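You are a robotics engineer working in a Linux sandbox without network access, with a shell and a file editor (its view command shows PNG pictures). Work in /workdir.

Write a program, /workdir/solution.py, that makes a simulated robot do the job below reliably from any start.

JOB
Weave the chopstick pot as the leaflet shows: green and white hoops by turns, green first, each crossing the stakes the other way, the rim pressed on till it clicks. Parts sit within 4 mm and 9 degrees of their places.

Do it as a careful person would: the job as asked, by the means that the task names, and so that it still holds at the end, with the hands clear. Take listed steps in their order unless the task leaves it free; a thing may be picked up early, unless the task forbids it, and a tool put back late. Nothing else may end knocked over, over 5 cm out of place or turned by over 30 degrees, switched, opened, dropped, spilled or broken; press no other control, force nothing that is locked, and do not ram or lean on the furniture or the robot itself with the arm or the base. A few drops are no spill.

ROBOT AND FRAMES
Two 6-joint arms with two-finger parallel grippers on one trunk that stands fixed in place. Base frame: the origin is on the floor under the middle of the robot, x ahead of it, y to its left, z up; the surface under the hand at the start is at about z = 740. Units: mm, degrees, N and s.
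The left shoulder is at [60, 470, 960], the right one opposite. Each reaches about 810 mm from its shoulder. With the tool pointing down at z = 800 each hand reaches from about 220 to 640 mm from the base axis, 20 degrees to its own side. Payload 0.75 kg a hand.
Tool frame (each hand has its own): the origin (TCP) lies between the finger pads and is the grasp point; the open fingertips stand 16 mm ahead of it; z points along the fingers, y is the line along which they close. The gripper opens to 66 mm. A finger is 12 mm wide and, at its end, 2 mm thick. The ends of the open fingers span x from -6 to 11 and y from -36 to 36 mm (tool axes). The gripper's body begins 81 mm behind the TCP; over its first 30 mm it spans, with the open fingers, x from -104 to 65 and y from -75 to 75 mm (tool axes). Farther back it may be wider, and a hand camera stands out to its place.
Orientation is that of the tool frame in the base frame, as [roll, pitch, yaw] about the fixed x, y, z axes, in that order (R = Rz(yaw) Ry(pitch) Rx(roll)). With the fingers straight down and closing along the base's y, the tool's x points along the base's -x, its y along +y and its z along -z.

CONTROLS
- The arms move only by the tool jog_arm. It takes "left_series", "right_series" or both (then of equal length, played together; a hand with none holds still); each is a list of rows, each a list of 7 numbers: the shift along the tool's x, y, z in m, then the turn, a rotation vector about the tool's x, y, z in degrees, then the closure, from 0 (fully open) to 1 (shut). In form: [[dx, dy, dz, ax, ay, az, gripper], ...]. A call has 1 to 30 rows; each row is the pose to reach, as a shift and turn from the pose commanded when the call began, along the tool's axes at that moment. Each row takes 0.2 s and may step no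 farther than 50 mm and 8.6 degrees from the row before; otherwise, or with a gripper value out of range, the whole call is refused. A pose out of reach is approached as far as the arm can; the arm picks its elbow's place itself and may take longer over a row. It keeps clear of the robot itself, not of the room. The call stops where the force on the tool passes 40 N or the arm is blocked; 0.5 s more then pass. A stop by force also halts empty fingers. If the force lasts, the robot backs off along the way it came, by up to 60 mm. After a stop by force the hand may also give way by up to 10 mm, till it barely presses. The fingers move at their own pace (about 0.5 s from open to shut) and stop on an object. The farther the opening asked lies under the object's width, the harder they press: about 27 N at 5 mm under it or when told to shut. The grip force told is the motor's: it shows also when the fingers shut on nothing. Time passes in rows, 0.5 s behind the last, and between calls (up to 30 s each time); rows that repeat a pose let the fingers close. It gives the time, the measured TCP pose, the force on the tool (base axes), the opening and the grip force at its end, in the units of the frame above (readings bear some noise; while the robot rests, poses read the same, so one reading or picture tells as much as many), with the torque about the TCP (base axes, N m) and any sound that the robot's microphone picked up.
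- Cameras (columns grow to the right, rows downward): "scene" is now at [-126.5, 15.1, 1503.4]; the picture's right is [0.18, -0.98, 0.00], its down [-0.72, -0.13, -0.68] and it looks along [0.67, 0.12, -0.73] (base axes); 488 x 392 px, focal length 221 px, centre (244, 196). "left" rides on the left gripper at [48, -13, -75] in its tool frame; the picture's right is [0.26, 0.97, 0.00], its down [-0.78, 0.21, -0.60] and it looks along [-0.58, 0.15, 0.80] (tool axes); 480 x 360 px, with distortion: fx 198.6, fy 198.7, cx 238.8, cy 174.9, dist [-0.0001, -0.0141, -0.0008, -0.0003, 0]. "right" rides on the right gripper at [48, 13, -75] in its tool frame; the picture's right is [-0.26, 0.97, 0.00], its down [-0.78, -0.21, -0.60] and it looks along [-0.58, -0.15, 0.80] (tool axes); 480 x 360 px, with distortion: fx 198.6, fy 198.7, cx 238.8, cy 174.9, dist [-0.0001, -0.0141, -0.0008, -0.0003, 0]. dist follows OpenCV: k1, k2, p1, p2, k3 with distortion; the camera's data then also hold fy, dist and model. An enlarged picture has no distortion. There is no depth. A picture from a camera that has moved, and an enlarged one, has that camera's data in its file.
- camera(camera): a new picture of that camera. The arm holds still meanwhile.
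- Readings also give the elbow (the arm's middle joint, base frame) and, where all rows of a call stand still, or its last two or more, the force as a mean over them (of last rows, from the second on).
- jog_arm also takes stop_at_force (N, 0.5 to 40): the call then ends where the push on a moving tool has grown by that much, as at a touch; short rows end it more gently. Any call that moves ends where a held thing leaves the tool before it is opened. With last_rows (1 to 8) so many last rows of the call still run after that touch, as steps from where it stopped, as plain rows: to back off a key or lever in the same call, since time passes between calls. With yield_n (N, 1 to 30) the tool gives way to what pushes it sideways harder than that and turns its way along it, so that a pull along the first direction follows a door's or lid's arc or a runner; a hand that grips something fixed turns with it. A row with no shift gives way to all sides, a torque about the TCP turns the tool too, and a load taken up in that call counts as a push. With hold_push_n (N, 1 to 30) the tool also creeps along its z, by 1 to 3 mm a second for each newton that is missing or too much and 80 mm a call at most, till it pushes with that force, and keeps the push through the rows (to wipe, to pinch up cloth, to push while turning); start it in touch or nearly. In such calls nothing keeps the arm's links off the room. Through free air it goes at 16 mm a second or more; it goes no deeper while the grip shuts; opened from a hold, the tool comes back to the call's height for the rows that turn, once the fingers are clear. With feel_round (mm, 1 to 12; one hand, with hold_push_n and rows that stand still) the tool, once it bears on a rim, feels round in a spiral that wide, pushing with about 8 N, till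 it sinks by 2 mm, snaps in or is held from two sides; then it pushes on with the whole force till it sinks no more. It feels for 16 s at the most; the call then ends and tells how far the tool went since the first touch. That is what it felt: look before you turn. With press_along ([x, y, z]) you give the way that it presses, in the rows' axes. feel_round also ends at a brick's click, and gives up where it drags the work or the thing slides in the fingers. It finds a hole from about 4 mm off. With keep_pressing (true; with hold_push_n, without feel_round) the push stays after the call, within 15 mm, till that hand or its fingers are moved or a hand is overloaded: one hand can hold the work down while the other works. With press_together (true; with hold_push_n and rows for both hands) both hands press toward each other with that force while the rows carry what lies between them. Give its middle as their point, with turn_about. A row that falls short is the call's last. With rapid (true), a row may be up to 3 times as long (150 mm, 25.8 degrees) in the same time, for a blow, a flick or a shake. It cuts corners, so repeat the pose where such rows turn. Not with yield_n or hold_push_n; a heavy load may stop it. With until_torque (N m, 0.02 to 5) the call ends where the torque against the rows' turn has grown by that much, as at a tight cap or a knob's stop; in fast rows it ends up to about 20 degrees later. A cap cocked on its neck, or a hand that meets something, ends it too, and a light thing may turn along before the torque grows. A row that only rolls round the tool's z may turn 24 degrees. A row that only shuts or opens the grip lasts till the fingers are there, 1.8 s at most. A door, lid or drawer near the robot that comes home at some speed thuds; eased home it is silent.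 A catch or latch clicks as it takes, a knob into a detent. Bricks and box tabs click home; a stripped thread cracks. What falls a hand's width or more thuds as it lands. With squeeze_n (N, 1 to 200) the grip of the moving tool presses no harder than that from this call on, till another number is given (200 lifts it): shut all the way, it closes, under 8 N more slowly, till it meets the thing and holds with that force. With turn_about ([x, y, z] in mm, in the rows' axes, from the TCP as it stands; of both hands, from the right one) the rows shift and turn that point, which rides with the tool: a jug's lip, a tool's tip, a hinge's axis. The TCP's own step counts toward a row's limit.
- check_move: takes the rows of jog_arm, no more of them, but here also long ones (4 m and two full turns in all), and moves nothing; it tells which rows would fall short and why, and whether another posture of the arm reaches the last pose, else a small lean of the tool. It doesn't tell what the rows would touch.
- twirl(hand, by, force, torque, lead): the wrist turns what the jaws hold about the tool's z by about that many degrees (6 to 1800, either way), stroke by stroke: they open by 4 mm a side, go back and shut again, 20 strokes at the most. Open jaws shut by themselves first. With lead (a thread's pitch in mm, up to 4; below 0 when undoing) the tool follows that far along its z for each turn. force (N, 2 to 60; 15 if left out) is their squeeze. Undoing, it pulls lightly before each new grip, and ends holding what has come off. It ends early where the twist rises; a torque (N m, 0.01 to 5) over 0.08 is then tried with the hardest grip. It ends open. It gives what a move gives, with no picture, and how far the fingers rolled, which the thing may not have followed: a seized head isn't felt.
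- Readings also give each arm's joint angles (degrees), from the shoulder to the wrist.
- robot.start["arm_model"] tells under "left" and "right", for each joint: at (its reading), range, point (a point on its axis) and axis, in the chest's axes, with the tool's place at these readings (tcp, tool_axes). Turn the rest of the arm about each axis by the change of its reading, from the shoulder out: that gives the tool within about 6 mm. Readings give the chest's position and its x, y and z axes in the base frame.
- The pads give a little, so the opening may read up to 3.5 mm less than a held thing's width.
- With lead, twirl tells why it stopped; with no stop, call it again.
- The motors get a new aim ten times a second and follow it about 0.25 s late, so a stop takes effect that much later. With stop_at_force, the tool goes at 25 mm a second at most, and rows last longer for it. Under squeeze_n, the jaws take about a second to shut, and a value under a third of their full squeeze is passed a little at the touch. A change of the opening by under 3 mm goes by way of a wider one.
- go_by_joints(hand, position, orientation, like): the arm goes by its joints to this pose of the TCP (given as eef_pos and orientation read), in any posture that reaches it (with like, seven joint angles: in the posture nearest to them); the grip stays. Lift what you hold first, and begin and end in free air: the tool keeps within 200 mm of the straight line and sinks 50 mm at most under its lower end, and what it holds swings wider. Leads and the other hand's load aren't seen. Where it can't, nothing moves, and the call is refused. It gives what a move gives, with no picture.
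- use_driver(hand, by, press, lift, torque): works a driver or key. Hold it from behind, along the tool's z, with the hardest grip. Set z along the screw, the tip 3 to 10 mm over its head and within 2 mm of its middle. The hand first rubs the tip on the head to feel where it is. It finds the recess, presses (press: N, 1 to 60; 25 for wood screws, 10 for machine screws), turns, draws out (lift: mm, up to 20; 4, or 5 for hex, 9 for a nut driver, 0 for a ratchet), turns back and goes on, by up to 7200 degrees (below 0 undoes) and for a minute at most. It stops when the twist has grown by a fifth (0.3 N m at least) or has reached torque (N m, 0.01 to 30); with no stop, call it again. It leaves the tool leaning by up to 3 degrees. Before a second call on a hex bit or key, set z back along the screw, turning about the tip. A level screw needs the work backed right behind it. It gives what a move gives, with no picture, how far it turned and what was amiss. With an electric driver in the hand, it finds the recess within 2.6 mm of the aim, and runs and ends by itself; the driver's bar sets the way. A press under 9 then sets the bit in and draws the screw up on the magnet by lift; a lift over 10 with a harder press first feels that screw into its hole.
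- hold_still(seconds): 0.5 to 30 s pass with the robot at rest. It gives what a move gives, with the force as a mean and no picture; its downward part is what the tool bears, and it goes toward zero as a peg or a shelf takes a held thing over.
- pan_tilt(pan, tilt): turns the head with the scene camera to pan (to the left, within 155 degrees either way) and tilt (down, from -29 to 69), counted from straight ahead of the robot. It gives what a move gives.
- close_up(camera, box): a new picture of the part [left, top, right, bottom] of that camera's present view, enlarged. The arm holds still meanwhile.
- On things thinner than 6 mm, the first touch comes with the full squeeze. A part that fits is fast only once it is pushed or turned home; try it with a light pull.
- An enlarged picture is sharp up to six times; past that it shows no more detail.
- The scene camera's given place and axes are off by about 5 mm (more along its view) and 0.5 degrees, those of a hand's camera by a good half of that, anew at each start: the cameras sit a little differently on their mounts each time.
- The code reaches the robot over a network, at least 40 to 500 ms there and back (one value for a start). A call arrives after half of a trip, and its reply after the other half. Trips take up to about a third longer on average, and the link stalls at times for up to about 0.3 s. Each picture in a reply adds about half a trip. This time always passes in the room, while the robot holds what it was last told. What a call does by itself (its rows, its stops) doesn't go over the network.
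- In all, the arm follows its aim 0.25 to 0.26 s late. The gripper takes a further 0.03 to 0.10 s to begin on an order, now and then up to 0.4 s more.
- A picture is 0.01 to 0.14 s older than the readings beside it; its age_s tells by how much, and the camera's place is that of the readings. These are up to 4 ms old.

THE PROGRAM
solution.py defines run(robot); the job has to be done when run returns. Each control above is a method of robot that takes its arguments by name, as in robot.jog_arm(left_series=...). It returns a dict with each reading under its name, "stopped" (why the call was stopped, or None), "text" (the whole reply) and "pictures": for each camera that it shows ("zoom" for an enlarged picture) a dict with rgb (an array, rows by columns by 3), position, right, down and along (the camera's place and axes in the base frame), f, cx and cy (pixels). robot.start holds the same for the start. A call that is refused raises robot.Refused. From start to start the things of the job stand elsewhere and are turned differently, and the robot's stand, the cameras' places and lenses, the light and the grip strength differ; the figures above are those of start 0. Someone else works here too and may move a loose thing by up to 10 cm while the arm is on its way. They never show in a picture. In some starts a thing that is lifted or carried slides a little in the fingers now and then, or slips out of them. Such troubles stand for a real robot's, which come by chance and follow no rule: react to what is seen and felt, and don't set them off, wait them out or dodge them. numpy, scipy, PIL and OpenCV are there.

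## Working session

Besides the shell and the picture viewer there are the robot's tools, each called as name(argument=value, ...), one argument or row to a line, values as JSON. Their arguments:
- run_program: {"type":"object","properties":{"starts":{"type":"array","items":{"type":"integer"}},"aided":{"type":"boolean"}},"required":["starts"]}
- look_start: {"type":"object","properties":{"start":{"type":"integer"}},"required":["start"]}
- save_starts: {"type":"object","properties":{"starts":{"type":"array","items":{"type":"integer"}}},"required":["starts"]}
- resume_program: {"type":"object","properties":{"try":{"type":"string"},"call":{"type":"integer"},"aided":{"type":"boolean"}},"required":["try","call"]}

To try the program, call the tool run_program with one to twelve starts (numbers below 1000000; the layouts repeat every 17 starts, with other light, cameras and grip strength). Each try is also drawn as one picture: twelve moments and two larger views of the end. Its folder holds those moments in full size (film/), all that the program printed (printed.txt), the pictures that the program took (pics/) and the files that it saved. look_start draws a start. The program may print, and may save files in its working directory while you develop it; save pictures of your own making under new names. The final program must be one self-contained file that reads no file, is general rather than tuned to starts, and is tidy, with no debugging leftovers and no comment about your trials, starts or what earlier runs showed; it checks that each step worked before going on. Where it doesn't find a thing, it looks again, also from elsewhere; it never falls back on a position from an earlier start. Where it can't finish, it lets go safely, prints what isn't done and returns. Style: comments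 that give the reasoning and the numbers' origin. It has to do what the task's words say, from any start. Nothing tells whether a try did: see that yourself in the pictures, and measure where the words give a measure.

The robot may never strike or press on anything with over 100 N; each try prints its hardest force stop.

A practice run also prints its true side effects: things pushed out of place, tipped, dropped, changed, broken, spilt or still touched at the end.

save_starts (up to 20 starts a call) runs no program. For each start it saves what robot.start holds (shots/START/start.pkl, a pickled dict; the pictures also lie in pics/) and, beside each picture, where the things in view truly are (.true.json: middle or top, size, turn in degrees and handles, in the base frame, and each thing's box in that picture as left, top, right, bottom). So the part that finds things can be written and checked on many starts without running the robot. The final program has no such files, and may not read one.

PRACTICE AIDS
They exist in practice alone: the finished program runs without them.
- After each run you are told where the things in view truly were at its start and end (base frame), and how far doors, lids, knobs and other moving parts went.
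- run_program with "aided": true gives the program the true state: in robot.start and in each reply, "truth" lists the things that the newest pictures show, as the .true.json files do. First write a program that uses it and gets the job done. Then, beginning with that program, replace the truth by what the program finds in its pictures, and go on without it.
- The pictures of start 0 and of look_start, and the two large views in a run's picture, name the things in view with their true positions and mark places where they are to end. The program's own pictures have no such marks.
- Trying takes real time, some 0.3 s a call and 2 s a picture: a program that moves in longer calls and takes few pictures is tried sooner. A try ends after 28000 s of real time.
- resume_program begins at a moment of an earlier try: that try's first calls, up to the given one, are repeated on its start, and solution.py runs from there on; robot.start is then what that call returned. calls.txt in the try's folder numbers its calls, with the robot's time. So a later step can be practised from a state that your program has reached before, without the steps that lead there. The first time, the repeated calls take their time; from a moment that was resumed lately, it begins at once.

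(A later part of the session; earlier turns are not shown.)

```bash
cd /workdir && cat src/d_parts.py
```

```text
# ---------------------------------------------------------------- the parts
# Sizes were measured in close pictures of the parts. A pose is that of the middle of the top.

def rays(*radii):
    return np.stack([circle(r, 0, 20)[:, :2] for r in radii], 1)


def grip_at(hold, depth, turn, lean, roll=0):
    """The tool's pose with its fingertips depth below a hold, closing along the hold's y.

    It leans about its closing axis, and rolls so that the fingers point toward the hold's y.
    """
    return hold @ pose([0, 0, -depth], rot([roll, 0, 0]) @ down(turn, lean)) @ pose(-TIP)


class Stake:
    """Thin along x, blunt at its lower end, and pointed over its top 8 mm."""
    name, length = 'stake', 151
    end = np.array([0., 0, -length])
    shape = Shape([box(1.25, 5.5, -length), box(1.25, 5.5, -8), box(.4, 2, 0)], spacing=1)
    # Bamboo is yellower than the foot, the table and the hoops, whatever the shade.
    tone = np.array([-1, 2.2, -1, -1.5])
    # (grip, opening): by its faces, or else by its edges, which lets the hand lean along the rack.
    # Deeper or wider, the fingers would push the stakes next to it.
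    grips = ([(grip_at(spin(90), 20, turn, lean), 10) for turn in (0, 180) for lean in (0, -9, 9, -18, 18)]
             + [(grip_at(np.eye(4), 20, turn, lean), 18) for turn in (0, 180) for lean in (-16, -20, -24)])

    @classmethod
    def part(cls, low, high):
        def marks_of(T, view):
            marks = cls.shape.outline(T, view)
            return marks[(marks[:, 2] >= low) & (marks[:, 2] <= high)]
        return marks_of

    def measure_top(self, view, T):
        model = [(view, self.part(-40, 0), self.tone)]
        starts = [scan(model, [raised(T, dz)], nudges((7, .7), (7, .7)), .6) for dz in (0, -3, 3)]
        return best_of(fit(model, T, (3, 3, 1.5, 1, 1.5, 3), (6, 4, 3, 2, 2)) for T in starts)

    def measure_held(self, arm, others):
        """The pads fix it in all but its swing about the closing axis, so only that is sought far."""
        views = [arm.look(app(arm.tool @ arm.hold, points)).behind(others)
                 for points in ([*box(20, 20, -self.length), [0, 0, -35]], self.end + [0, 0, 8])]
        T = views[0].tool @ arm.hold
        model = [(view, self.part(-self.length, -25), self.tone) for view in views]
        swing = abs(arm.hold[1, :2]) > .7
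        T = scan(model, [T], nudges(None, None, None, *[(8, .25) if free else (1.5, .15) for free in swing]), .4)
        seen = fit(model, T, (*np.where(swing, .7, 1.2), .5, *np.where(swing, 3, .7), 1), (6, 4, 3, 2, 2))
        rec('held', views[0], T=seen.pose, kind='Stake', share=seen.share); rec('end', views[1], T=seen.pose, kind='Stake')  #D
        return seen._replace(pose=inv(views[0].tool) @ seen.pose)

    def pieces(self):
        return [self.shape.corners]


class Thing:
    """Something on the table.

    top: the height of its top. period: the turn after which it looks the same. tone and rise:
    how, and by how much, it stands out from the red-brown table. For spokes, slack and
    headings, see View.search.
    """
    slack, headings, turns, least_share, least_shown = 3, (0,), (0,), .6, .3

    def __init__(self):
        # Its pose, and the errors with which each arm last saw it.
        self.pose, self.errors = None, {}

    @property
    def hue(self):
        return self.tone

    def model(self, view, T=None):
        """What to fit; given a rough pose, without what is hidden there."""
        return [(view, self.shape.outline, self.tone)]

    def measure(self, view, T):
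        """Its sighting, from a pose that is right to within 7 mm across and 8 % in range."""
        starts = [pose((T[:3, 3] - view.place) * far) @ T @ spin(turn)
                  for far in (0, -.04, .04, -.08, .08) for turn in (0, -4, 4)]
        rough = scan(self.model(view), starts, nudges((7, 1.4), (7, 1.4)), 1)
        # The search for edges begins 2.5 mm to each side.
        first = max(6, round(2.5 * view.f / norm(T[:3, 3] - view.place)))
        reaches = first, first, 6, 5, 4, 3, 2, 2, 1.5
        # With little of it in view, the scan may stray from a pose that was nearly right.
        return best_of([fit(self.model(view, rough), rough, (10, 10, 10, 4, 4, 5), reaches),
                        fit(self.model(view, T), T, (5, 5, 5, 1.5, 1.5, 3), (2 * first, 1.5 * first, *reaches))])

    def guesses(self, view, near, half):
        return [scan(self.model(view), [T @ spin(turn) for turn in self.turns], nudges((6, 2), (6, 2)), 1.5)
                for _, T in view.search(self, near[:3, 3], half)[:5]]

    def find(self, view, near, half):
        """Sightings of such things within half of a place, the nearest first."""
        found = [self.measure(view, T) for T in self.guesses(view, near, half)]
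        found = [seen for seen in found if self.sure(seen) and seen.shown > self.least_shown]
        return sorted(found, key=lambda seen: apart(seen.pose, near))

    def sure(self, seen):
        """True outlines are found to two thirds or more, those of look-alikes to a half at most."""
        return seen.share > self.least_share and abs(seen.pose[2, 3] - self.top) < 25 and tilt(seen.pose) < 12

    def level(self, T):
        """The nearest pose in which it lies on the table."""
        return level(T[:2, 3], self.top, heading(T[:3, 0]))

    def solid(self):
        """Points on it for the hand to keep clear of."""
        return app(self.pose, circle(self.radius, 0, 24))

    def room(self, points):
        """Distance from its edge, as seen from above."""
        return norm(points - self.pose[:2, 3]) - self.radius

    def around(self, margin):
        return app(self.pose, circle(self.radius + margin, 0, 12))


class Ring(Thing):
    """A hoop or the rim. It is gripped by the upper half of its wall; a hold's y points inward."""
    rolls = (0,)

    def grips(self, holds, lean):
        """(risk, tool on the ring, ring in the tool once the jaws have shut). A rolled hand may squeeze it out."""
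        return [(abs(lean) / 2 + roll ** 2 / 10, grip_at(hold, 7 - roll / 26, turn, lean, roll), inv(grip_at(hold, 7, turn, lean)))
                for hold in holds for turn in (0, 180) for roll in self.rolls if np.hypot(lean, roll) < 42]

    @property
    def opening(self):
        return self.wall + 15

    def pieces(self):
        corners = self.shape.corners.reshape(self.shape.rings, -1, 3)
        return [corners[:, [i - 1, i]].reshape(-1, 3) for i in range(corners.shape[1])]

    def measure_held(self, arm, others):
        view = arm.look(app(arm.tool @ arm.hold, np.vstack([circle(52, z, 12) for z in (5, -20)])))
        # It may have swung about the fingertips, mostly about the closing axis.
        tips = view.tool @ pose(TIP)
        starts = [bump(tips, [0, 0, 0, *turns]) @ pose(-TIP) @ arm.hold
                  for turns in itertools.product((0, -4, 4), (0, -5, 5, -10, 10, -15, 15), (0, -4, 4))]
        T = scan(self.model(view), starts, nudges((3, 1), (3, 1), (4, 2)), .7)
        # A thin wall's two edges are easily taken for one another, so nearby tilts are tried too.
        seen = best_of(fit(self.model(view), bump(tips, [0, 0, 0, x, y, 0]) @ inv(tips) @ T, (4, 4, 4, 6, 6, 6),
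                           (8, 6, 4, 3, 2, 2, 1.5)) for x, y in ((0, 0), (4, 0), (-4, 0), (0, 4), (0, -4)))
        rec('held', view, T=seen.pose, kind=type(self).__name__, share=seen.share)  #D
        return seen._replace(pose=inv(view.tool) @ seen.pose)


class Hoop(Ring):
    """Its x points at a flat that runs outside a stake."""
    radius, period, wall, height, pitch, hover = 43, 90, 1.4, 14.3, 15, 7
    top = TABLE + height
    shape = Shape([hoop_ring(.69, -height), hoop_ring(.69, 0), hoop_ring(-.69, 0), hoop_ring(-.69, -height)], True)
    spokes, slack, turns = rays(39, 57, 21), 6, range(0, 90, 5)
    # The slants lie between stakes; the flats don't, and serve only to move it on the table.
    holds = [spin(90 * k) @ level((35.6, 13.8 * s), 0, 90 + 48 * s) for k in range(4) for s in (-1, 1)]
    other_holds = [spin(90 * k) @ level((41.5, 0), 0, 90) for k in range(4)]
    # A rolled hand reaches farther; the pads then tip the thin wall up square to them.
    rolls = (0, 10, 18, 26, 34)


class Green(Hoop):
    name, tone, rise = 'green hoop', np.array([-1, .6, 0, 0]), .5


class White(Hoop):
    name, tone, rise = 'white hoop', np.array([-.6, 0, 1, -.5]), .55
    # The tone is blind to shadows; from afar, plain blue shows its thin wall better.
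    hue = np.array([0, 0, 1., 0])


class Rim(Ring):
    """It has a funnelled groove underneath, which takes the stakes at any turn."""
    name, tone, rise = 'rim', np.array([0, 1., -1, 0]), 1
    # It is poised higher than a hoop, as it hides the tips.
    radius, period, wall, height, hover = 44.25, 1, 12.5, 14, 16
    top = TABLE + height
    shape = Shape([circle(r, z) for r, z in ((44.25, -14), (44.25, -2), (42.25, 0),
                                              (33.75, 0), (31.75, -2), (31.75, -14))], True, 9)
    spokes = rays(38, 58, 19)
    holds, other_holds = [spin(a) @ level((38, 0), 0, 90) for a in range(0, 360, 20)], []


class Holder(Thing):
    """A block with eight slots for stakes, some of them filled."""

    def __init__(self, filled=()):
        super().__init__()
        self.filled = set(filled)

    def seat(self, k):
        """The pose of a stake in slot k."""
        return self.slots[k] @ pose([0, 0, Stake.length - self.depth])

    def outline(self, T, view):
        return np.vstack([self.edge] + [moved(self.slots[k], self.mouth) for k in range(8) if k not in self.filled])

    def cover(self):
        """Solids that stand on it and hide a part of it."""
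        return [np.vstack([app(self.slots[k], box(1.25, 5.5, 0)), app(self.seat(k), box(1.25 + self.sway, 5.5, 0))])
                for k in self.filled]

    def model(self, view, T=None):
        return [(view if T is None else view.behind(app(T, c) for c in self.cover()), self.outline, self.tone)]

    def solid(self):
        columns = [app(self.seat(k), box(1.25 + self.sway, 5.5, z))
                   for k in self.filled for z in np.linspace(self.depth - Stake.length, 0, 12)]
        return app(self.pose, np.vstack([self.edge[:, :3]] + columns))


class Rack(Holder):
    """Its slots are wide, so the tops of its stakes sway by 3 mm along the row."""
    name, tone, rise = 'rack', np.array([0, 1, -.5, 0]), .17
    # The leaflet's edge is as bright and straight, but not as yellow.
    hue = np.array([0, 1, -.85, 0])
    top, period, depth, sway = TABLE + 30, 180, 24, 3.5
    slots = [pose([28 * k - 98, 0, 0]) for k in range(8)]
    # As many marks on an end as on a side: only the ends tell where it is along its length.
    corners = box(115, 22.1, 0)
    edge = np.vstack([line(a, b, 50) for a, b in zip(np.roll(corners, 1, 0), corners)])
    mouth = loop(box(1.85, 6.4, 0)[::-1], 3)
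    spokes = np.array([[[x, 12 * s], [x, 38 * s]] for x in range(-105, 106, 30) for s in (-1, 1)]
                      + [[[108 * s, y], [132 * s, y]] for s in (-1, 1) for y in (-12, -4, 4, 12)])
    slack, headings, least_share = 4, range(0, 180, 5), .78

    def find(self, view, near, half):
        """It also fits one or two slots off, but less well."""
        found = super().find(view, near, half)
        return found and [best_of(found)]

    def room(self, points):
        return off_line(points, *app(self.pose, [[-100, 0, 0], [100, 0, 0]])[:, :2]) - 25

    def around(self, margin):
        return app(self.pose, box(115 + margin, 22 + margin, 0))


class Pot(Holder):
    """The foot, and what has been built on it."""
    name, tone, rise = 'foot', np.array([.5, .5, 0, 0]), .45
    top, radius, period, depth, sway = TABLE + 26, 50, 45, 22, .5
    tips = Stake.length - depth
    slots = [spin(45 * k) @ pose([38, 0, 0]) for k in range(8)]
    # The bevel round its top, and each slot's mouth and throat.
    edge = np.vstack([loop(circle(50, -2, 96), 9), loop(circle(48, 0, 96), 9)])
    mouth = np.vstack([loop(box(2.37, 6.75, 0)[::-1], 2), loop(box(1.37, 5.75, -1.2)[::-1], 2)])
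    spokes, turns = np.vstack([rays(44, 66), rays(20, 66)]), range(0, 45, 3)

    least_shown = .15

    def __init__(self):
        super().__init__()
        self.rings = []

    @property
    def least_share(self):
        """Single stakes lean by half a millimetre, and their shadows blur the foot's edge."""
        return .4 if self.filled else .6

    def place(self, n):
        """Where hoop n ends; each is turned by one stake against the one below."""
        return level((0, 0), Hoop.pitch * (n + 1), 45 * n)

    def cover(self):
        hoops = [app(self.place(n), Hoop.shape.corners) for n in range(len(self.rings))]
        return super().cover() + ([np.vstack(hoops)] if hoops else [])

    def stakes(self, T, view):
        """Their outlines above the hoops; along the shafts every third mark will do."""
        parts = [Stake.part(Hoop.pitch * len(self.rings) + 3 - self.tips, 0)(T @ self.seat(k), view) for k in self.filled]
        return np.vstack([moved(self.seat(k), marks[(marks[:, 2] > -9) | (np.arange(len(marks)) % 3 == 0)])
                          for k, marks in zip(self.filled, parts)])

    def top_hoop(self, T, view):
        place = self.place(len(self.rings) - 1)
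        return moved(place, Hoop.shape.outline(T @ place, view))

    def model(self, view, T=None):
        """Once all stakes stand, it is they that matter. A hoop has play on them, so only the last one counts."""
        return (super().model(view, T) + [(view, self.stakes, Stake.tone)] * (len(self.filled) == 8)
                + [(view, self.top_hoop, White.tone)] * (len(self.rings) == 8))

    def guesses(self, view, near, half):
        """Stakes and hoops hide the foot from the quick search, so then every place is tried."""
        if not self.filled:
            return super().guesses(view, near, half)
        model = [(view, self.stakes, Stake.tone), (view, self.outline, self.tone)]
        if self.rings:
            model[1] = view, self.top_hoop, self.rings[-1].tone
        T = scan(model, near @ nudges((half + 13, 27), (half + 13, 27)), nudges((12, 3), (12, 3)), 2)
        return [scan(model, [T @ spin(turn) for turn in range(-18, 19, 3)], nudges((6, 2), (6, 2)), 1.5)]

    def around(self, margin):
        heights = (0, self.tips) if len(self.filled) == 8 else (0,)
        return app(self.pose, np.vstack([circle(self.radius + margin - z / 12, z, 12) for z in heights]))
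```

```bash
cd /workdir && head -c 29000 src/e_job.py
```

```text
# ---------------------------------------------------------------- the job

# The leaflet's order, after the stakes.
WEAVE = [Green, White] * 4 + [Rim]
# Middles of the pictures that cover the table within the arms' reach, each 230 mm to all sides.
SPOTS = {'left': [(480, 150), (280, 230), (430, 500), (260, 560), (600, 480), (600, 180), (430, 0),
                  (200, 200), (330, 60), (430, 340), (200, 400), (430, 620)],
         'right': [(430, -200), (260, -180), (600, -170), (430, -400), (260, -20), (260, -350), (600, -350)]}
# A wall stands to the left of the table, at this y or farther, and 120 mm or more beyond any part.
WALL = 600
# With a stake hanging straight, the left arm works well up to this far from its shoulder.
NEAR_ENOUGH = 525
# Empty jaws read 0; on a stake they read 1 mm or more.
EMPTY = .5


class Lost(Trouble):
    """A thing isn't where it was. If none is named, the whole table has to be looked over again."""

    def __init__(self, message, thing=None):
        super().__init__(message)
        self.thing = thing


def cheapest(options, what):
    """The rest of the option (cost, ...) that costs least."""
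    best = min(options, key=lambda option: option[0], default=(np.inf,))
    if best[0] == np.inf:
        raise Lost(f'no way to {what}')
    return best[1:]


class Job:
    """What is known of the table and the pot, and the steps that lead on from there.

    The left arm builds the pot. The right one brings it what lies out of its reach.
    """

    def __init__(self, robot):
        self.arms = self.left, self.right = Arm(robot, 'left'), Arm(robot, 'right')
        self.busy = self.left
        self.pot, self.rack, self.rings = Pot(), Rack(range(8)), []
        self.ready = self.surveyed = self.shaken = self.ferrying = self.done = False
        # The thing that has gone missing, the hand's pose that this step is after, and those that failed.
        self.sought, self.attempt, self.failed = None, None, []
        # Places that are surely on the table, and the way that the foot is to be dragged.
        self.places = self.corridor = None
        # How far a stake lands from where it was poised; learnt from every miss.
        self.drift = None

    @property
    def things(self):
        return [thing for thing in (self.pot, self.rack, *self.rings) if thing.pose is not None]

    @property
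    def progress(self):
        return len(self.pot.filled) + len(self.pot.rings)

    def step(self):
        holding, self.attempt = [arm for arm in self.arms if arm.held], None
        if self.shaken:
            self.busy.recover()
            self.shaken = False
        elif not self.ready:
            self.get_ready()
        elif self.sought:
            self.seek(self.sought)
        elif not self.surveyed:
            self.survey()
        elif holding:
            arm, = holding
            if isinstance(arm.held, Stake):
                self.plant()
            elif not self.ferrying:
                self.weave()
            else:
                self.lay_down(arm)
        elif not self.pot.filled and self.left.distance(self.pot.pose) > NEAR_ENOUGH:
            self.fetch_foot()
        elif len(self.pot.filled) < 8:
            self.take_stake()
        elif len(self.pot.rings) < len(WEAVE):
            self.take_next_ring()
        else:
            self.press_rim()

    def heed(self, trouble):
        """Sets the next steps on putting a trouble right."""
        self.shaken = True
        if isinstance(trouble, Lost):
            self.sought, self.surveyed = trouble.thing, self.surveyed and trouble.thing is not None
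        if self.attempt is not None:
            self.failed.append(self.attempt)

    # ---- looking

    def use(self, arm, thing=None):
        """Clears the table for one arm, which takes up the errors with which it last saw a thing."""
        if self.busy is not arm:
            self.busy.park()
        self.busy = arm
        arm.errors = (thing.errors if thing else {}).get(arm.name, arm.base[0])

    def look(self, arm, points):
        view = arm.look(points)
        return view.behind(app(view.tool @ arm.hold, piece) for piece in arm.held.pieces()) if arm.held else view

    def place(self, arm, thing, view, seen, again=False):
        """Takes a sighting as a thing's pose, in the one of its like turns that is nearest to the old."""
        if thing.pose is not None:
            turn = heading((inv(seen.pose) @ thing.pose)[:3, 0])
            seen = seen._replace(pose=seen.pose @ spin(turn - wrap(turn, thing.period)))
        old = thing.pose  #D
        thing.pose = arm.calibrate(view, seen, thing.top, again)
        thing.errors[arm.name] = arm.errors
        log('    see', arm.name, thing.name, six(thing.pose), 'moved', old is not None and six(inv(old) @ seen.pose), round(seen.share, 2), arm.errors[:6])  #D

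    def see(self, arm, thing, again=False):
        """Measures a thing from where the hand is."""
        view = self.look(arm, thing.around(10))
        seen = thing.measure(view, thing.pose)
        rec('see', view, T=seen.pose, T0=thing.pose, thing=copy.deepcopy(thing), share=seen.share)  #D
        if not thing.sure(seen):
            view = self.look(arm, thing.around(55))
            seen = next(iter(thing.find(view, thing.pose, 40)), None)
            rec('refind', view, T=seen and seen.pose, T0=thing.pose, thing=copy.deepcopy(thing))  #D
            if seen is None:
                raise Lost(f'the {thing.name} is not where it was', thing)
        self.place(arm, thing, view, seen, again)
        return view

    def see_held(self, arm):
        """Measures how the thing sits in the fingers. Returns whether it was seen there."""
        seen = arm.held.measure_held(arm, [app(self.pot.pose, solid) for solid in self.pot.cover()])
        log('    held', arm.held.name, six(inv(arm.hold) @ seen.pose), round(seen.share, 2), arm.opening)  #D
        if seen.share > .55:
            arm.hold = seen.pose
        return seen.share > .55

    def overlook(self, arm, xy):
        spot = level(xy, TABLE + 15)
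        self.use(arm)
        arm.travel(arm.vantage(level((xy[0], min(xy[1], WALL - 140)), TABLE + 15), 420))
        view = self.look(arm, app(spot, circle(230, 0, 12)))
        rec('over', view, spot=spot, arm=arm.name)  #D
        return view, spot

    def get_ready(self):
        for arm in self.arms:
            arm.rise()
        self.study(self.right, White())
        self.study(self.left, self.pot)
        self.ready, self.sought = True, None

    def study(self, arm, thing):
        """Finds the arm's errors by seeing one thing with the hand turned three ways."""
        mounted = False
        for xy in SPOTS[arm.name]:
            view, spot = self.overlook(arm, xy)
            if not mounted:
                mounted = arm.find_mount()
                view.pose = arm.camera(view.q, arm.errors)
            rims = Rim().find(view, spot, 230)
            found = [seen for seen in thing.find(view, spot, 230) if all(apart(seen.pose, rim.pose) > 50 for rim in rims)]
            if found and mounted:
                break
        else:
            raise Trouble(f'found no {thing.name}')
        thing.pose = thing.level(min(found, key=lambda seen: abs(arm.distance(seen.pose) - 430)).pose)
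        for count, (turn, distance) in enumerate(((0, 300), (80, 260), (-80, 260), (0, 240))):
            # Aslant, because seen along its axis a ring looks the same whichever way it is tilted.
            arm.travel(arm.vantage(thing.pose, distance, turn, lean=-15))
            self.see(arm, thing, again=count > 0)
        arm.keep_errors()
        log('studied', arm.name, arm.errors, np.sqrt(np.diag(arm.doubt)))  #D

    def missing(self, found):
        """The kinds of which fewer have been found than the pot still needs."""
        have = [type(thing) for thing in found + self.pot.rings + [arm.held for arm in self.arms]]
        return [kind for kind in (Pot, Rack, Rim, Green, White) if have.count(kind) < max(1, WEAVE.count(kind))]

    def seek(self, thing):
        """Looks round a thing's old place from three sides; someone may have moved it by 100 mm."""
        arm = self.left if isinstance(thing, Holder) else min(self.arms, key=lambda arm: arm.distance(thing.pose))
        self.use(arm)
        if not arm.held:
            arm.set_jaws(66)
        for turn, distance in ((0, 360), (50, 420), (-50, 420)):
            arm.travel(arm.vantage(level((thing.pose[0, 3], min(thing.pose[1, 3], WALL - 170)), thing.top), distance, turn))
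            view = self.look(arm, thing.around(125))
            found = [seen for seen in thing.find(view, thing.pose, 125)
                     if all(other.room(seen.pose[:2, 3]) > 10 for other in self.things if other is not thing)]
            rec('seek', view, T=found[0].pose if found else None, T0=thing.pose, thing=copy.deepcopy(thing))  #D
            if found:
                self.place(arm, thing, view, found[0])
                thing.pose, self.sought = thing.level(thing.pose), None
                return
        if isinstance(thing, Holder) and thing.filled:
            raise Lost(f'found no {thing.name}', thing)
        thing.pose = None
        raise Lost(f'the {thing.name} is nowhere near its old place')

    def survey(self):
        """Looks the table over, till everything is found."""
        found = [holder for holder in (self.pot, self.rack) if holder.pose is not None]
        spots = [(arm, xy) for arm in self.arms for xy in SPOTS[arm.name]]
        while spots and self.missing(found):
            # The white hoops and the rim mostly lie to the right, the rest to the left.
            side = self.left if {Pot, Rack, Green} & set(self.missing(found)) else self.right
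            arm, xy = spots.pop(next((i for i, (arm, _) in enumerate(spots) if arm is side), 0))
            view, spot = self.overlook(arm, xy)
            for kind in self.missing(found):
                if arm is self.right and issubclass(kind, Holder):
                    continue
                for seen in {Pot: self.pot, Rack: self.rack}.get(kind, kind()).find(view, spot, 230):
                    # The rim comes first, as its edges can pass for a white hoop's.
                    if kind in self.missing(found) and all(other.room(seen.pose[:2, 3]) > 10 for other in found):
                        thing = {Pot: self.pot, Rack: self.rack}.get(kind, kind())
                        self.place(arm, thing, view, seen)
                        thing.pose = thing.level(thing.pose)
                        found.append(thing)
        self.rings = [thing for thing in found if isinstance(thing, Ring)]
        if self.missing(found):
            raise Lost(f'found no {self.missing(found)[0].name}')
        if self.places is None:
            self.chart()
        self.surveyed = True

    def chart(self):
        """Whatever lies between the parts is table."""
        hull = cv2.convexHull(np.float32([thing.pose[:2, 3] for thing in self.things]))
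        grid = itertools.product(range(150, 800, 15), range(-500, 800, 15))
        self.places = np.array([xy for xy in grid if cv2.pointPolygonTest(hull, xy, False) > 0], float)

    # ---- planning

    def solids(self, but=None):
        return np.vstack([thing.solid() for thing in self.things if thing is not but])

    def strain(self, arm, T, opening, solids, least=8, lift=35):
        """How awkward a pose is: leaning, turned, stretched, near to things or tried in vain. Infinite if it can't be had."""
        if not (arm.reaches(T) and arm.reaches(raised(T, lift))):
            return np.inf
        room, q = clearance(T, opening, solids), arm.joints(T)
        if room < least or app(T, BODY)[:, 1].max() > max(WALL, self.places[:, 1].max() + 120):
            return np.inf
        # Within 30 mm and 14 degrees (a quarter in the axes) counts as the same pose.
        tried = sum(apart(T, X) < 30 and abs(T - X)[:3, :3].max() < .25 for X in self.failed)
        return 180 - tilt(T) + abs(q[5]) / 15 + max(0, 45 - q[2]) / 3 + max(0, 3 * least - room) * 16 / least + 40 * tried

    def best_grip(self, arm, ring, T, holds, leans):
        """(cost, tool on the ring, ring in the tool) for a ring at pose T; the camera's side shows it best."""
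        solids = self.solids(but=ring)
        return min(((self.strain(arm, T @ G, ring.opening, solids) + risk + 4 * (hold[1, 3] * arm.side > 0), G, hold)
                    for lean in leans for risk, G, hold in ring.grips(holds, lean)), key=lambda option: option[0])

    def weaving_grip(self, ring, T):
        """Leaning by over 15 degrees, the camera would lose sight of the foot."""
        return self.best_grip(self.left, ring, T, ring.holds, (0, -8, 8, -15, 15))

    def best_place(self, arm, ring, hold):
        """(cost, pose) of a free place for a ring so held, where the left arm gets at it well."""
        others, solids = [thing for thing in self.things if thing is not ring], self.solids(but=ring)
        room = np.min([thing.room(self.places) for thing in others], 0) - ring.radius
        # The hand needs 135 mm from the middle of the pot to come down beside its stakes.
        off_pot = off_line(self.places, *(self.corridor or [self.pot.pose[:2, 3]] * 2))
        far, own = (norm(self.places - some.shoulder[:2]) for some in (self.left, arm))
        costs = np.maximum(0, abs(far - 430) - 110) / 2 + np.maximum(0, 30 - room) + np.maximum(0, 170 - off_pot) / 4 + own / 100
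        costs[(room < 12) | (off_pot < 135) | (np.maximum(far, own) > 680) | (norm(self.places - ring.pose[:2, 3]) < 40)] = np.inf
        for i in np.argsort(costs)[:np.isfinite(costs).sum()]:
            T = level(self.places[i], ring.top)
            T = T @ spin(arm.bearing(T) - heading(hold[0, :2]))
            cost, T = min(((self.strain(arm, T @ spin(turn) @ inv(hold), ring.opening, solids), T @ spin(turn))
                           for turn in range(-120, 121, 20)), key=lambda option: option[0])
            if cost < np.inf:
                # If the left arm can't weave it from there, it must at least be able to bring it nearer.
                onward = self.weaving_grip(ring, T)[0]
                if onward == np.inf and arm is self.right:
                    onward = 60 + self.best_grip(self.left, ring, T, ring.holds + ring.other_holds, (-20, -30))[0]
                if onward < np.inf:
                    return costs[i] + cost + onward, T
        return np.inf, None

    def ferries(self, ring):
        """Ways to take a ring up and lay it down elsewhere; the more the hand leans, the farther it gets."""
        for arm, lean in itertools.product(self.arms, (0, -12, -22, -30)):
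            cost, G, hold = self.best_grip(arm, ring, ring.pose, ring.holds + ring.other_holds, [lean])
            if cost < np.inf:
                yield cost + self.best_place(arm, ring, hold)[0], ring, arm, G, hold, True

    # ---- the foot

    def plan_drag(self):
        """The goal for the foot, the hand's pose on it and the rings that are in the way.

        If the hand has no room to lean all the way there, the goal is only a first stage.
        """
        arm, start, solids = self.left, self.pot.pose[:2, 3], self.rack.solid()
        far = norm(self.places - arm.shoulder[:2])
        options = []
        for goal, distance in zip(self.places, far):
            path = np.linspace(start, goal, 8)
            room = self.rack.room(path) - Pot.radius
            if 415 < distance < max(505, arm.distance(self.pot.pose) - 50) and room.min() > min(12, room[0] - 1) and room[-1] > 25:
                rooms = [ring.room(path) - Pot.radius for ring in self.rings]
                blockers = [ring for ring, room in zip(self.rings, rooms) if room.min() < min(10, room[0] - 1) or room[-1] < 30]
                tight = sum(max(0, 50 - room[-1]) for room in rooms if room[-1] >= 30)
                short = (distance > 505) * (400 + 3 * (distance - 505))
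                options.append((150 * len(blockers) + norm(goal - start) + 2 * tight + short, goal, blockers))
        for _, goal, blockers in sorted(options, key=lambda option: option[0]):
            # Pressing ahead of the middle, so that the foot trails and doesn't slew.
            touches = [level(start + ahead * unit(goal - start), Pot.top, arm.bearing(self.pot.pose)) for ahead in (15, 30)]
            hands = [grip_at(touch, 0, turn, lean) for touch in touches
                     for turn in range(-60, 61, 20) for lean in range(0, -41, -5)]
            hands = [T for T in hands if arm.reaches(T)]
            costs = [max(self.strain(arm, pose([*(goal - start) * t, 0]) @ T, 30, solids) for t in (0, .3, .6, 1)) for T in hands]
            if min(costs, default=np.inf) < np.inf:
                return goal, hands[np.argmin(costs)], blockers
        raise Lost('no way to bring the foot within reach')

    def fetch_foot(self):
        """The foot is too wide to grip, so the fingertips press on its top and draw it nearer."""
        arm, pot = self.left, self.pot
        goal, T, blockers = self.plan_drag()
        log('drag', pot.pose[:2, 3], goal, 'lean', 180 - tilt(T), [ring.name for ring in blockers])  #D
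        self.corridor = pot.pose[:2, 3], goal
        if blockers:
            return self.take_ring(*cheapest(self.ferries(blockers[0]), f'move a {blockers[0].name}'))
        G, self.attempt = inv(pot.pose) @ T, T
        self.use(arm, pot)
        arm.set_jaws(30)
        arm.travel(raised(T, 35))
        self.see(arm, pot)
        T = pot.pose @ G
        arm.move(raised(T, 10), step=12)
        arm.trim(raised(T, 10), near=3)
        arm.move(T, step=4, free=False)
        arm.press(10)
        shift = np.r_[goal - pot.pose[:2, 3], 0]
        start = arm.tool
        log('  touch', six(inv(T) @ start), arm.force)  #D
        steps = np.linspace(0, 1, int(norm(shift) / 8) + 2)[1:]
        path = [arm.joints(pose(shift * t) @ start) for t in steps]
        arm.follow([q + arm.load(10, q) for q in path], free=False)
        log('  dragged', six(inv(pose(shift) @ T) @ arm.tool), arm.force)  #D
        pot.pose = pose([*(arm.tool - start)[:2, 3], 0]) @ pot.pose
        arm.move(raised(arm.tool, 35), step=12, free=False)
        self.corridor = None
        pot.errors, pot.pose, self.sought = {}, pot.level(pot.pose), pot

    # ---- the stakes

    def best_slot(self, hold, opening):
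        """(cost, slot, turn) for a stake so held. Far slots come first, so no stake stands in the way in."""
        arm, pot, solids = self.left, self.pot, self.solids()
        options = []
        for k, turn in itertools.product(set(range(8)) - pot.filled, (0, 180)):
            T = pot.pose @ pot.seat(k) @ spin(turn) @ inv(hold)
            # A stake between the camera and the slot hides it.
            camera, mouth = (T @ self.left.mount)[:2, 3], (pot.pose @ pot.slots[k])[:2, 3]
            hidden = sum(off_line((pot.pose @ pot.slots[j])[:2, 3], mouth, camera) < 9 for j in pot.filled)
            cost = self.strain(arm, T, opening, solids, least=1.5, lift=45) + 15 * hidden
            options.append((cost - arm.distance(pot.pose @ pot.slots[k]), k, turn))
        return min(options)

    def see_top(self, arm, T):
        view = arm.look(app(T, np.vstack([box(14, 14, 5), box(14, 14, -35)])))
        seen = Stake().measure_top(view, T)
        rec('top', view, T=seen.pose, kind='Stake', share=seen.share); log('    top', six(inv(T) @ seen.pose), round(seen.share, 2))  #D
        return seen

    def best_stake(self):
        """(slot in the rack, grip, opening). The nearest comes first, so no stake stands in the way out."""
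        arm, rack, solids = self.left, self.rack, self.solids(but=self.rack)
        if not rack.filled:
            raise Trouble('no stake is left in the rack')
        k = min(rack.filled, key=lambda k: arm.distance(rack.pose @ rack.seat(k)))
        return cheapest([(self.strain(arm, rack.pose @ rack.seat(k) @ G, opening, solids) + opening
                          + self.best_slot(inv(G), opening)[0], k, G, opening)
                         for G, opening in Stake.grips], 'grip a stake')

    def take_stake(self):
        arm, rack = self.left, self.rack
        k, G, opening = self.best_stake()
        self.attempt = rack.pose @ rack.seat(k) @ G
        log('take stake', k, 'lean', 180 - tilt(G), opening, arm.joints(self.attempt))  #D
        self.use(arm, rack)
        arm.set_jaws(66)
        arm.travel(arm.within(raised(self.attempt, 45)))
        self.see(arm, rack)
        top = rack.pose @ rack.seat(k)
        seen = self.see_top(arm, top)
        # Against another stake it doesn't show, but the open jaws allow for its sway.
        if seen.share > .6:
            top[:3, 3] += np.clip(seen.pose - top, -5, 5)[:3, 3]
        T = top @ G
        arm.set_jaws(opening)
        arm.move(raised(T, 28), step=15)
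        arm.trim(raised(T, 28))
        arm.move(T, step=10)
        hold = inv(arm.tool) @ top
        log('  at', six(G @ hold))  #D
        arm.grip(0)
        if arm.opening < EMPTY:
            arm.grip(opening)
            raise Lost('the fingers missed the stake', rack)
        # The pads centre it and square it.
        arm.held, arm.hold, arm.release = Stake(), pose((hold - inv(G))[:3, 3] * [1, 0, 1]) @ inv(G), opening
        rack.filled.remove(k)
        arm.move(raised(T, 35), step=10, free=False)
        log('  lifted', arm.opening)  #D

    def poise(self, goal, point, near, height=7):
        """Hovers so that a point of the held thing will land within near of where goal() has it.

        The gears have play that the readings don't show, so only a picture after the last move counts.
        Returns where it will land.
        """
        arm = self.left
        for count in range(8):
            arm.trim(goal(), point, near, height)
            self.see(arm, self.pot)
            aside, above = arm.miss(goal(), point)
            log('     poised', aside, above)  #D
            if norm(aside) < (1.2 + .1 * count) * near and abs(above - height) < 3:
                return aside
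        raise Trouble(f'the {arm.held.name} cannot be brought over its place')

    def plant(self):
        """Sets the held stake into a slot, which takes it from 1.1 mm off at most.

        The stake bends rather than slides, so after a miss it is lifted and aimed anew.
        """
        arm, pot = self.left, self.pot
        cost, k, turn = self.best_slot(arm.hold, arm.release)
        cheapest([(cost,)], 'reach a slot')
        log('plant', k, turn)  #D
        if self.drift is None:
            # The arm gives outward as it sinks.
            self.drift = -.8 * way(arm.bearing(pot.pose))[:2]

        def goal(height, aside=(0, 0)):
            """The tool's pose with the stake's end that high over the slot's mouth."""
            return pose([*aside, 0]) @ pot.pose @ pot.slots[k] @ level((0, 0), Stake.length + height, turn) @ inv(arm.hold)

        def end():
            return app(arm.tool @ arm.hold, Stake.end) - (pot.pose @ pot.slots[k])[:3, 3]

        self.attempt = goal(-pot.depth)
        self.use(arm, pot)
        arm.travel(arm.within(raised(goal(0), arm.cruise - goal(0)[2, 3])))
        self.check_grip(arm)
        self.see(arm, pot)
        arm.travel(goal(14))
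        self.see_held(arm)
        self.see(arm, pot)
        for _ in range(8):
            point = app(arm.hold, Stake.end)
            aimed = self.poise(lambda: goal(0, -self.drift), point, .7) - self.drift
            # The foot's top stops it at 0; the bevel of the mouth holds it at -2, till it is pushed harder.
            for depth in (8, 12):
                arm.sink(point, end()[2] + depth)
                self.see(arm, pot)
                log('   sunk', end(), 'aimed', aimed, 'drift', self.drift, arm.force)  #D
                if not -3.5 < end()[2] < -1.3:
                    break
            if end()[2] < -3:
                arm.move(goal(2 - pot.depth), step=5, free=False)
                log('   in', end(), arm.force)  #D
                if end()[2] < -10:
                    break
            if self.see_held(arm):
                # The end lies where the camera's ray through it meets the top of the foot.
                ray = app(arm.tool @ arm.hold, Stake.end) - (arm.tool @ arm.mount)[:3, 3]
                landed = (end() - ray * end()[2] / ray[2])[:2]
                self.drift += .5 * np.clip(landed - aimed - self.drift, -3, 3)
                log('   blocked', end(), 'landed', landed)  #D
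            arm.move(goal(12), step=8, free=False)
            self.check_grip(arm)
            self.see_held(arm)
        else:
            raise Trouble('the stake does not find its slot')
        for force in (10, 18):
            arm.press(force)
            log('   pressed', force, end(), arm.force)  #D
        self.let_go(arm)
        pot.filled.add(k)
        self.see(arm, pot)
        if self.see_top(arm, pot.pose @ pot.seat(k)).share < .5:
            log('   NOT SEEN')  #D

    def check_grip(self, arm):
        if arm.opening < EMPTY:
            arm.held = None
            raise Lost('the stake has slipped from the fingers')

    def let_go(self, arm):
        arm.grip(arm.release)
        arm.held = None
        arm.move(arm.within(raised(arm.tool, 40)), step=12, free=False)

    # ---- the rings

    def take_next_ring(self):
        """Takes the handiest one; if even that is awkward (a cost over 50), it may first be brought nearer."""
        rings = [ring for ring in self.rings if type(ring) is WEAVE[len(self.pot.rings)]]
        options = []
        for ring in rings:
            cost, G, hold = self.weaving_grip(ring, ring.pose)
            options.append((cost, ring, self.left, G, hold, False))
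        if min(option[0] for option in options) > 50:
            options += self.ferries(min(rings, key=lambda ring: self.left.distance(ring.pose)))
        self.take_ring(*cheapest(options, f'take a {rings[0].name}'))

    def take_ring(self, ring, arm, G, hold, ferrying):
        self.attempt = ring.pose @ G
        log('take', ring.name, arm.name, ferrying, 'lean', 180 - tilt(G), arm.joints(ring.pose @ G))  #D
        self.use(arm, ring)
        arm.set_jaws(ring.opening)
        arm.travel(arm.within(raised(ring.pose @ G, 70)))
        self.see(arm, ring)
        arm.move(raised(ring.pose @ G, 18), step=20)
        self.see(arm, ring)
        T = ring.pose @ G
        arm.trim(raised(T, 15))
        # Stretched out, the arm may stop 3 mm short; by the second time it has learnt that.
        for _ in range(3):
            arm.move(T, step=8)
            log('  at', six(inv(arm.tool) @ T))  #D
            if arm.miss(T, TIP)[1] < 1.5:
                break
            arm.move(raised(T, 10), step=8)
        # The pads centre it along their closing axis.
        arm.hold, arm.release = pose((inv(arm.tool) @ T)[:3, 3] * [1, 0, 1]) @ hold, ring.wall + 8
        arm.grip(0)
        arm.held, self.ferrying = ring, ferrying
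        self.rings.remove(ring)
        arm.move(arm.within(raised(T, 45)), step=15, free=False)
        if not self.see_held(arm):
            if ring.find(arm.look(ring.around(45)), ring.pose, 30):
                arm.held = None
                self.rings.append(ring)
                raise Trouble(f'the fingers missed the {ring.name}')
            self.check_ring(arm)

    def check_ring(self, arm):
        """A ring that isn't seen may yet hang askew in the fingers, so they open only at the table."""
        if not self.see_held(arm):
            self.ferrying = True
            raise Trouble(f'the {arm.held.name} is not seen in the fingers')

    def lay_down(self, arm):
        ring = arm.held
        place, = cheapest([self.best_place(arm, ring, arm.hold)], f'lay the {ring.name} down')
        log('lay down', six(place))  #D
        T = place @ inv(arm.hold)
        self.use(arm)
        arm.travel(arm.within(raised(T, 80)))
        view = self.look(arm, app(place, circle(70, -ring.height, 12))); rec('spot', view, T=place)  #D
        arm.move(raised(T, 10), step=20)
        arm.move(T, step=5, free=False)
        log('  down', six(inv(T) @ arm.tool), arm.force)  #D
        ring.pose, ring.errors = level((arm.tool @ arm.hold)[:2, 3], ring.top, heading(place[:3, 0])), {}
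        self.rings.append(ring)
        self.let_go(arm)
        self.see(arm, ring)

    def weave(self):
        """Threads the held ring over the tips of the stakes, which take it from 2.4 mm off at most."""
        arm, pot, ring = self.left, self.pot, self.left.held
        n, solids = len(pot.rings), self.solids(but=pot)

        def goal(gap, turn):
            return pot.pose @ level((0, 0), pot.tips + ring.height + gap, turn) @ inv(arm.hold)

        def gaps():
            """Heights over the tips all round the ring's lower edge."""
            return app(inv(pot.pose) @ arm.tool @ arm.hold, circle(38, -ring.height, 8))[:, 2] - pot.tips

        def offset():  #D
            return six
```

```bash
cd /workdir && tail -c +29001 src/e_job.py
```

```text
(inv(goal(0, turn) @ arm.hold) @ arm.tool @ arm.hold)  #D

        # Should it fail, the ring is laid down and gripped anew.
        self.ferrying, arm.heard = True, ''
        turn, = cheapest([(self.strain(arm, goal(0, turn), arm.release, solids, lift=25), turn)
                          for turn in range(45 * n, 45 * n + 360, max(ring.period, 30))], 'reach the pot')
        self.attempt = goal(0, turn)
        log('weave', n, ring.name, turn, arm.joints(goal(0, turn)), 'side', arm.hold[:3, 3])  #D
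        self.use(arm, pot)
        arm.travel(goal(28, turn))
        self.see(arm, pot)
        for _ in range(4):
            arm.move(goal(ring.hover + 7, turn), step=8, free=False)
            self.check_ring(arm)
            self.see(arm, pot)
            point = app(arm.hold, [0, 0, -ring.height])
            self.poise(lambda: goal(0, turn), point, .8, ring.hover)
            log('   poised', offset())  #D
            for depth in (5, 8):
                arm.sink(point, gaps().mean() + depth)
                log('   down', offset(), arm.force)  #D
                self.see(arm, pot)
                seen = self.see_held(arm)
                log('   seen', offset(), gaps().min(), gaps().max())  #D
                # A tip in the way stops the hand, or tilts the ring in the fingers.
                if not seen or gaps().max() < -2.5 or np.ptp(gaps()) > 3.5:
                    break
            if seen and gaps().max() < -2.5 and np.ptp(gaps()) < 4.5:
                break
        else:
            arm.move(goal(14, turn), step=8, free=False)
            raise Trouble(f'the {ring.name} does not go over the stakes')
        if isinstance(ring, Hoop):
            arm.sink(point, max(3, gaps().mean() + 12))
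        log('   deep', offset(), arm.force)  #D
        self.let_go(arm)
        pot.rings.append(ring)
        rec('after', arm.look(pot.around(10)), thing=copy.deepcopy(pot))  #D
        arm.set_jaws(66)  #D
        arm.travel(arm.vantage(pot.pose @ pose([0, 0, 70]), 240, lean=-20))  #D
        rec('woven', arm.look(pot.around(20)), thing=copy.deepcopy(pot))  #D

    def press_rim(self):
        arm, pot, rim = self.left, self.pot, self.pot.rings[-1]
        self.use(arm, pot)
        arm.set_jaws(66)
        for force, side in itertools.product((8, 14, 22, 30), (1, -1)):
            top = level(app(pot.pose, [0, 0, pot.tips])[:2], pot.pose[2, 3] + pot.tips + 8, arm.bearing(pot.pose))
            T = grip_at(top @ pose([15 * side, 0, 0]), 0, 0, 0)
            arm.move(raised(T, 25))
            view = self.look(arm, app(top, circle(55, 0)))
            seen = rim.measure(view, top)
            rec('rim', view, T=seen.pose, kind='Rim', share=seen.share); log('  rim', six(inv(top) @ seen.pose), seen.share)  #D
            if seen.share > .5:
                T[:3, 3] += (seen.pose - top)[:3, 3]
            arm.trim(raised(T, 10))
            arm.move(raised(T, -3), step=4, free=False)
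            log('  touch', six(inv(T) @ arm.tool), arm.force, arm.heard[-20:])  #D
            arm.press(force)
            log('  press', force, side, six(inv(T) @ arm.tool), arm.force, arm.heard[-20:])  #D
            arm.move(raised(T, 12), step=6, free=False)
            if side < 0 and 'click' in arm.heard:
                break
        for turn in (0, 60):  #D
            arm.travel(arm.vantage(pot.pose @ pose([0, 0, 70]), 260, turn, lean=-35))  #D
            rec('woven', arm.look(pot.around(20)), thing=copy.deepcopy(pot))  #D
        self.done = True

    # ---- the end

    def put_down(self, arm):
        """Frees the hand at the table, on the place with the most room that the arm reaches."""
        room = np.min([thing.room(self.places) for thing in self.things], 0)
        height = Stake.length if isinstance(arm.held, Stake) else arm.held.height
        for xy in self.places[np.argsort(-room)]:
            T = level(xy, TABLE + height)
            T = T @ spin(arm.bearing(T) - heading(arm.hold[0, :2])) @ inv(arm.hold)
            if arm.reaches(T):
                arm.travel(raised(T, 15))
                arm.move(T, step=5, free=False)
                return self.let_go(arm)

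    def finish(self):
        self.busy.recover()
        for arm in self.arms:
            if arm.held:
                self.use(arm)
                self.put_down(arm)
        self.busy.park()


def run(robot):
    job, troubles = Job(robot), 0  #F
    job, troubles = make(robot), 0  #D
    while not job.done and troubles < 6:
        progress = job.progress
        try:
            checkpoint(job)  #D
            job.step()
        except (Trouble, robot.Refused) as trouble:
            log('TROUBLE', trouble)  #D
            print(f'Trying again: {trouble}.')
            job.heed(trouble)
            troubles += 1
        if job.progress > progress:
            troubles = 0
    try:
        job.finish()
    except (Trouble, robot.Refused) as trouble:
        print(f'The hands are not clear: {trouble}.')
    if job.done:
        print('The pot is woven, and its rim has clicked.')
    else:
        hoops = min(len(job.pot.rings), 8)
        print(f'Not done: {8 - len(job.pot.filled)} stakes and {8 - hoops} hoops are missing, and the rim is not pressed on.')
```

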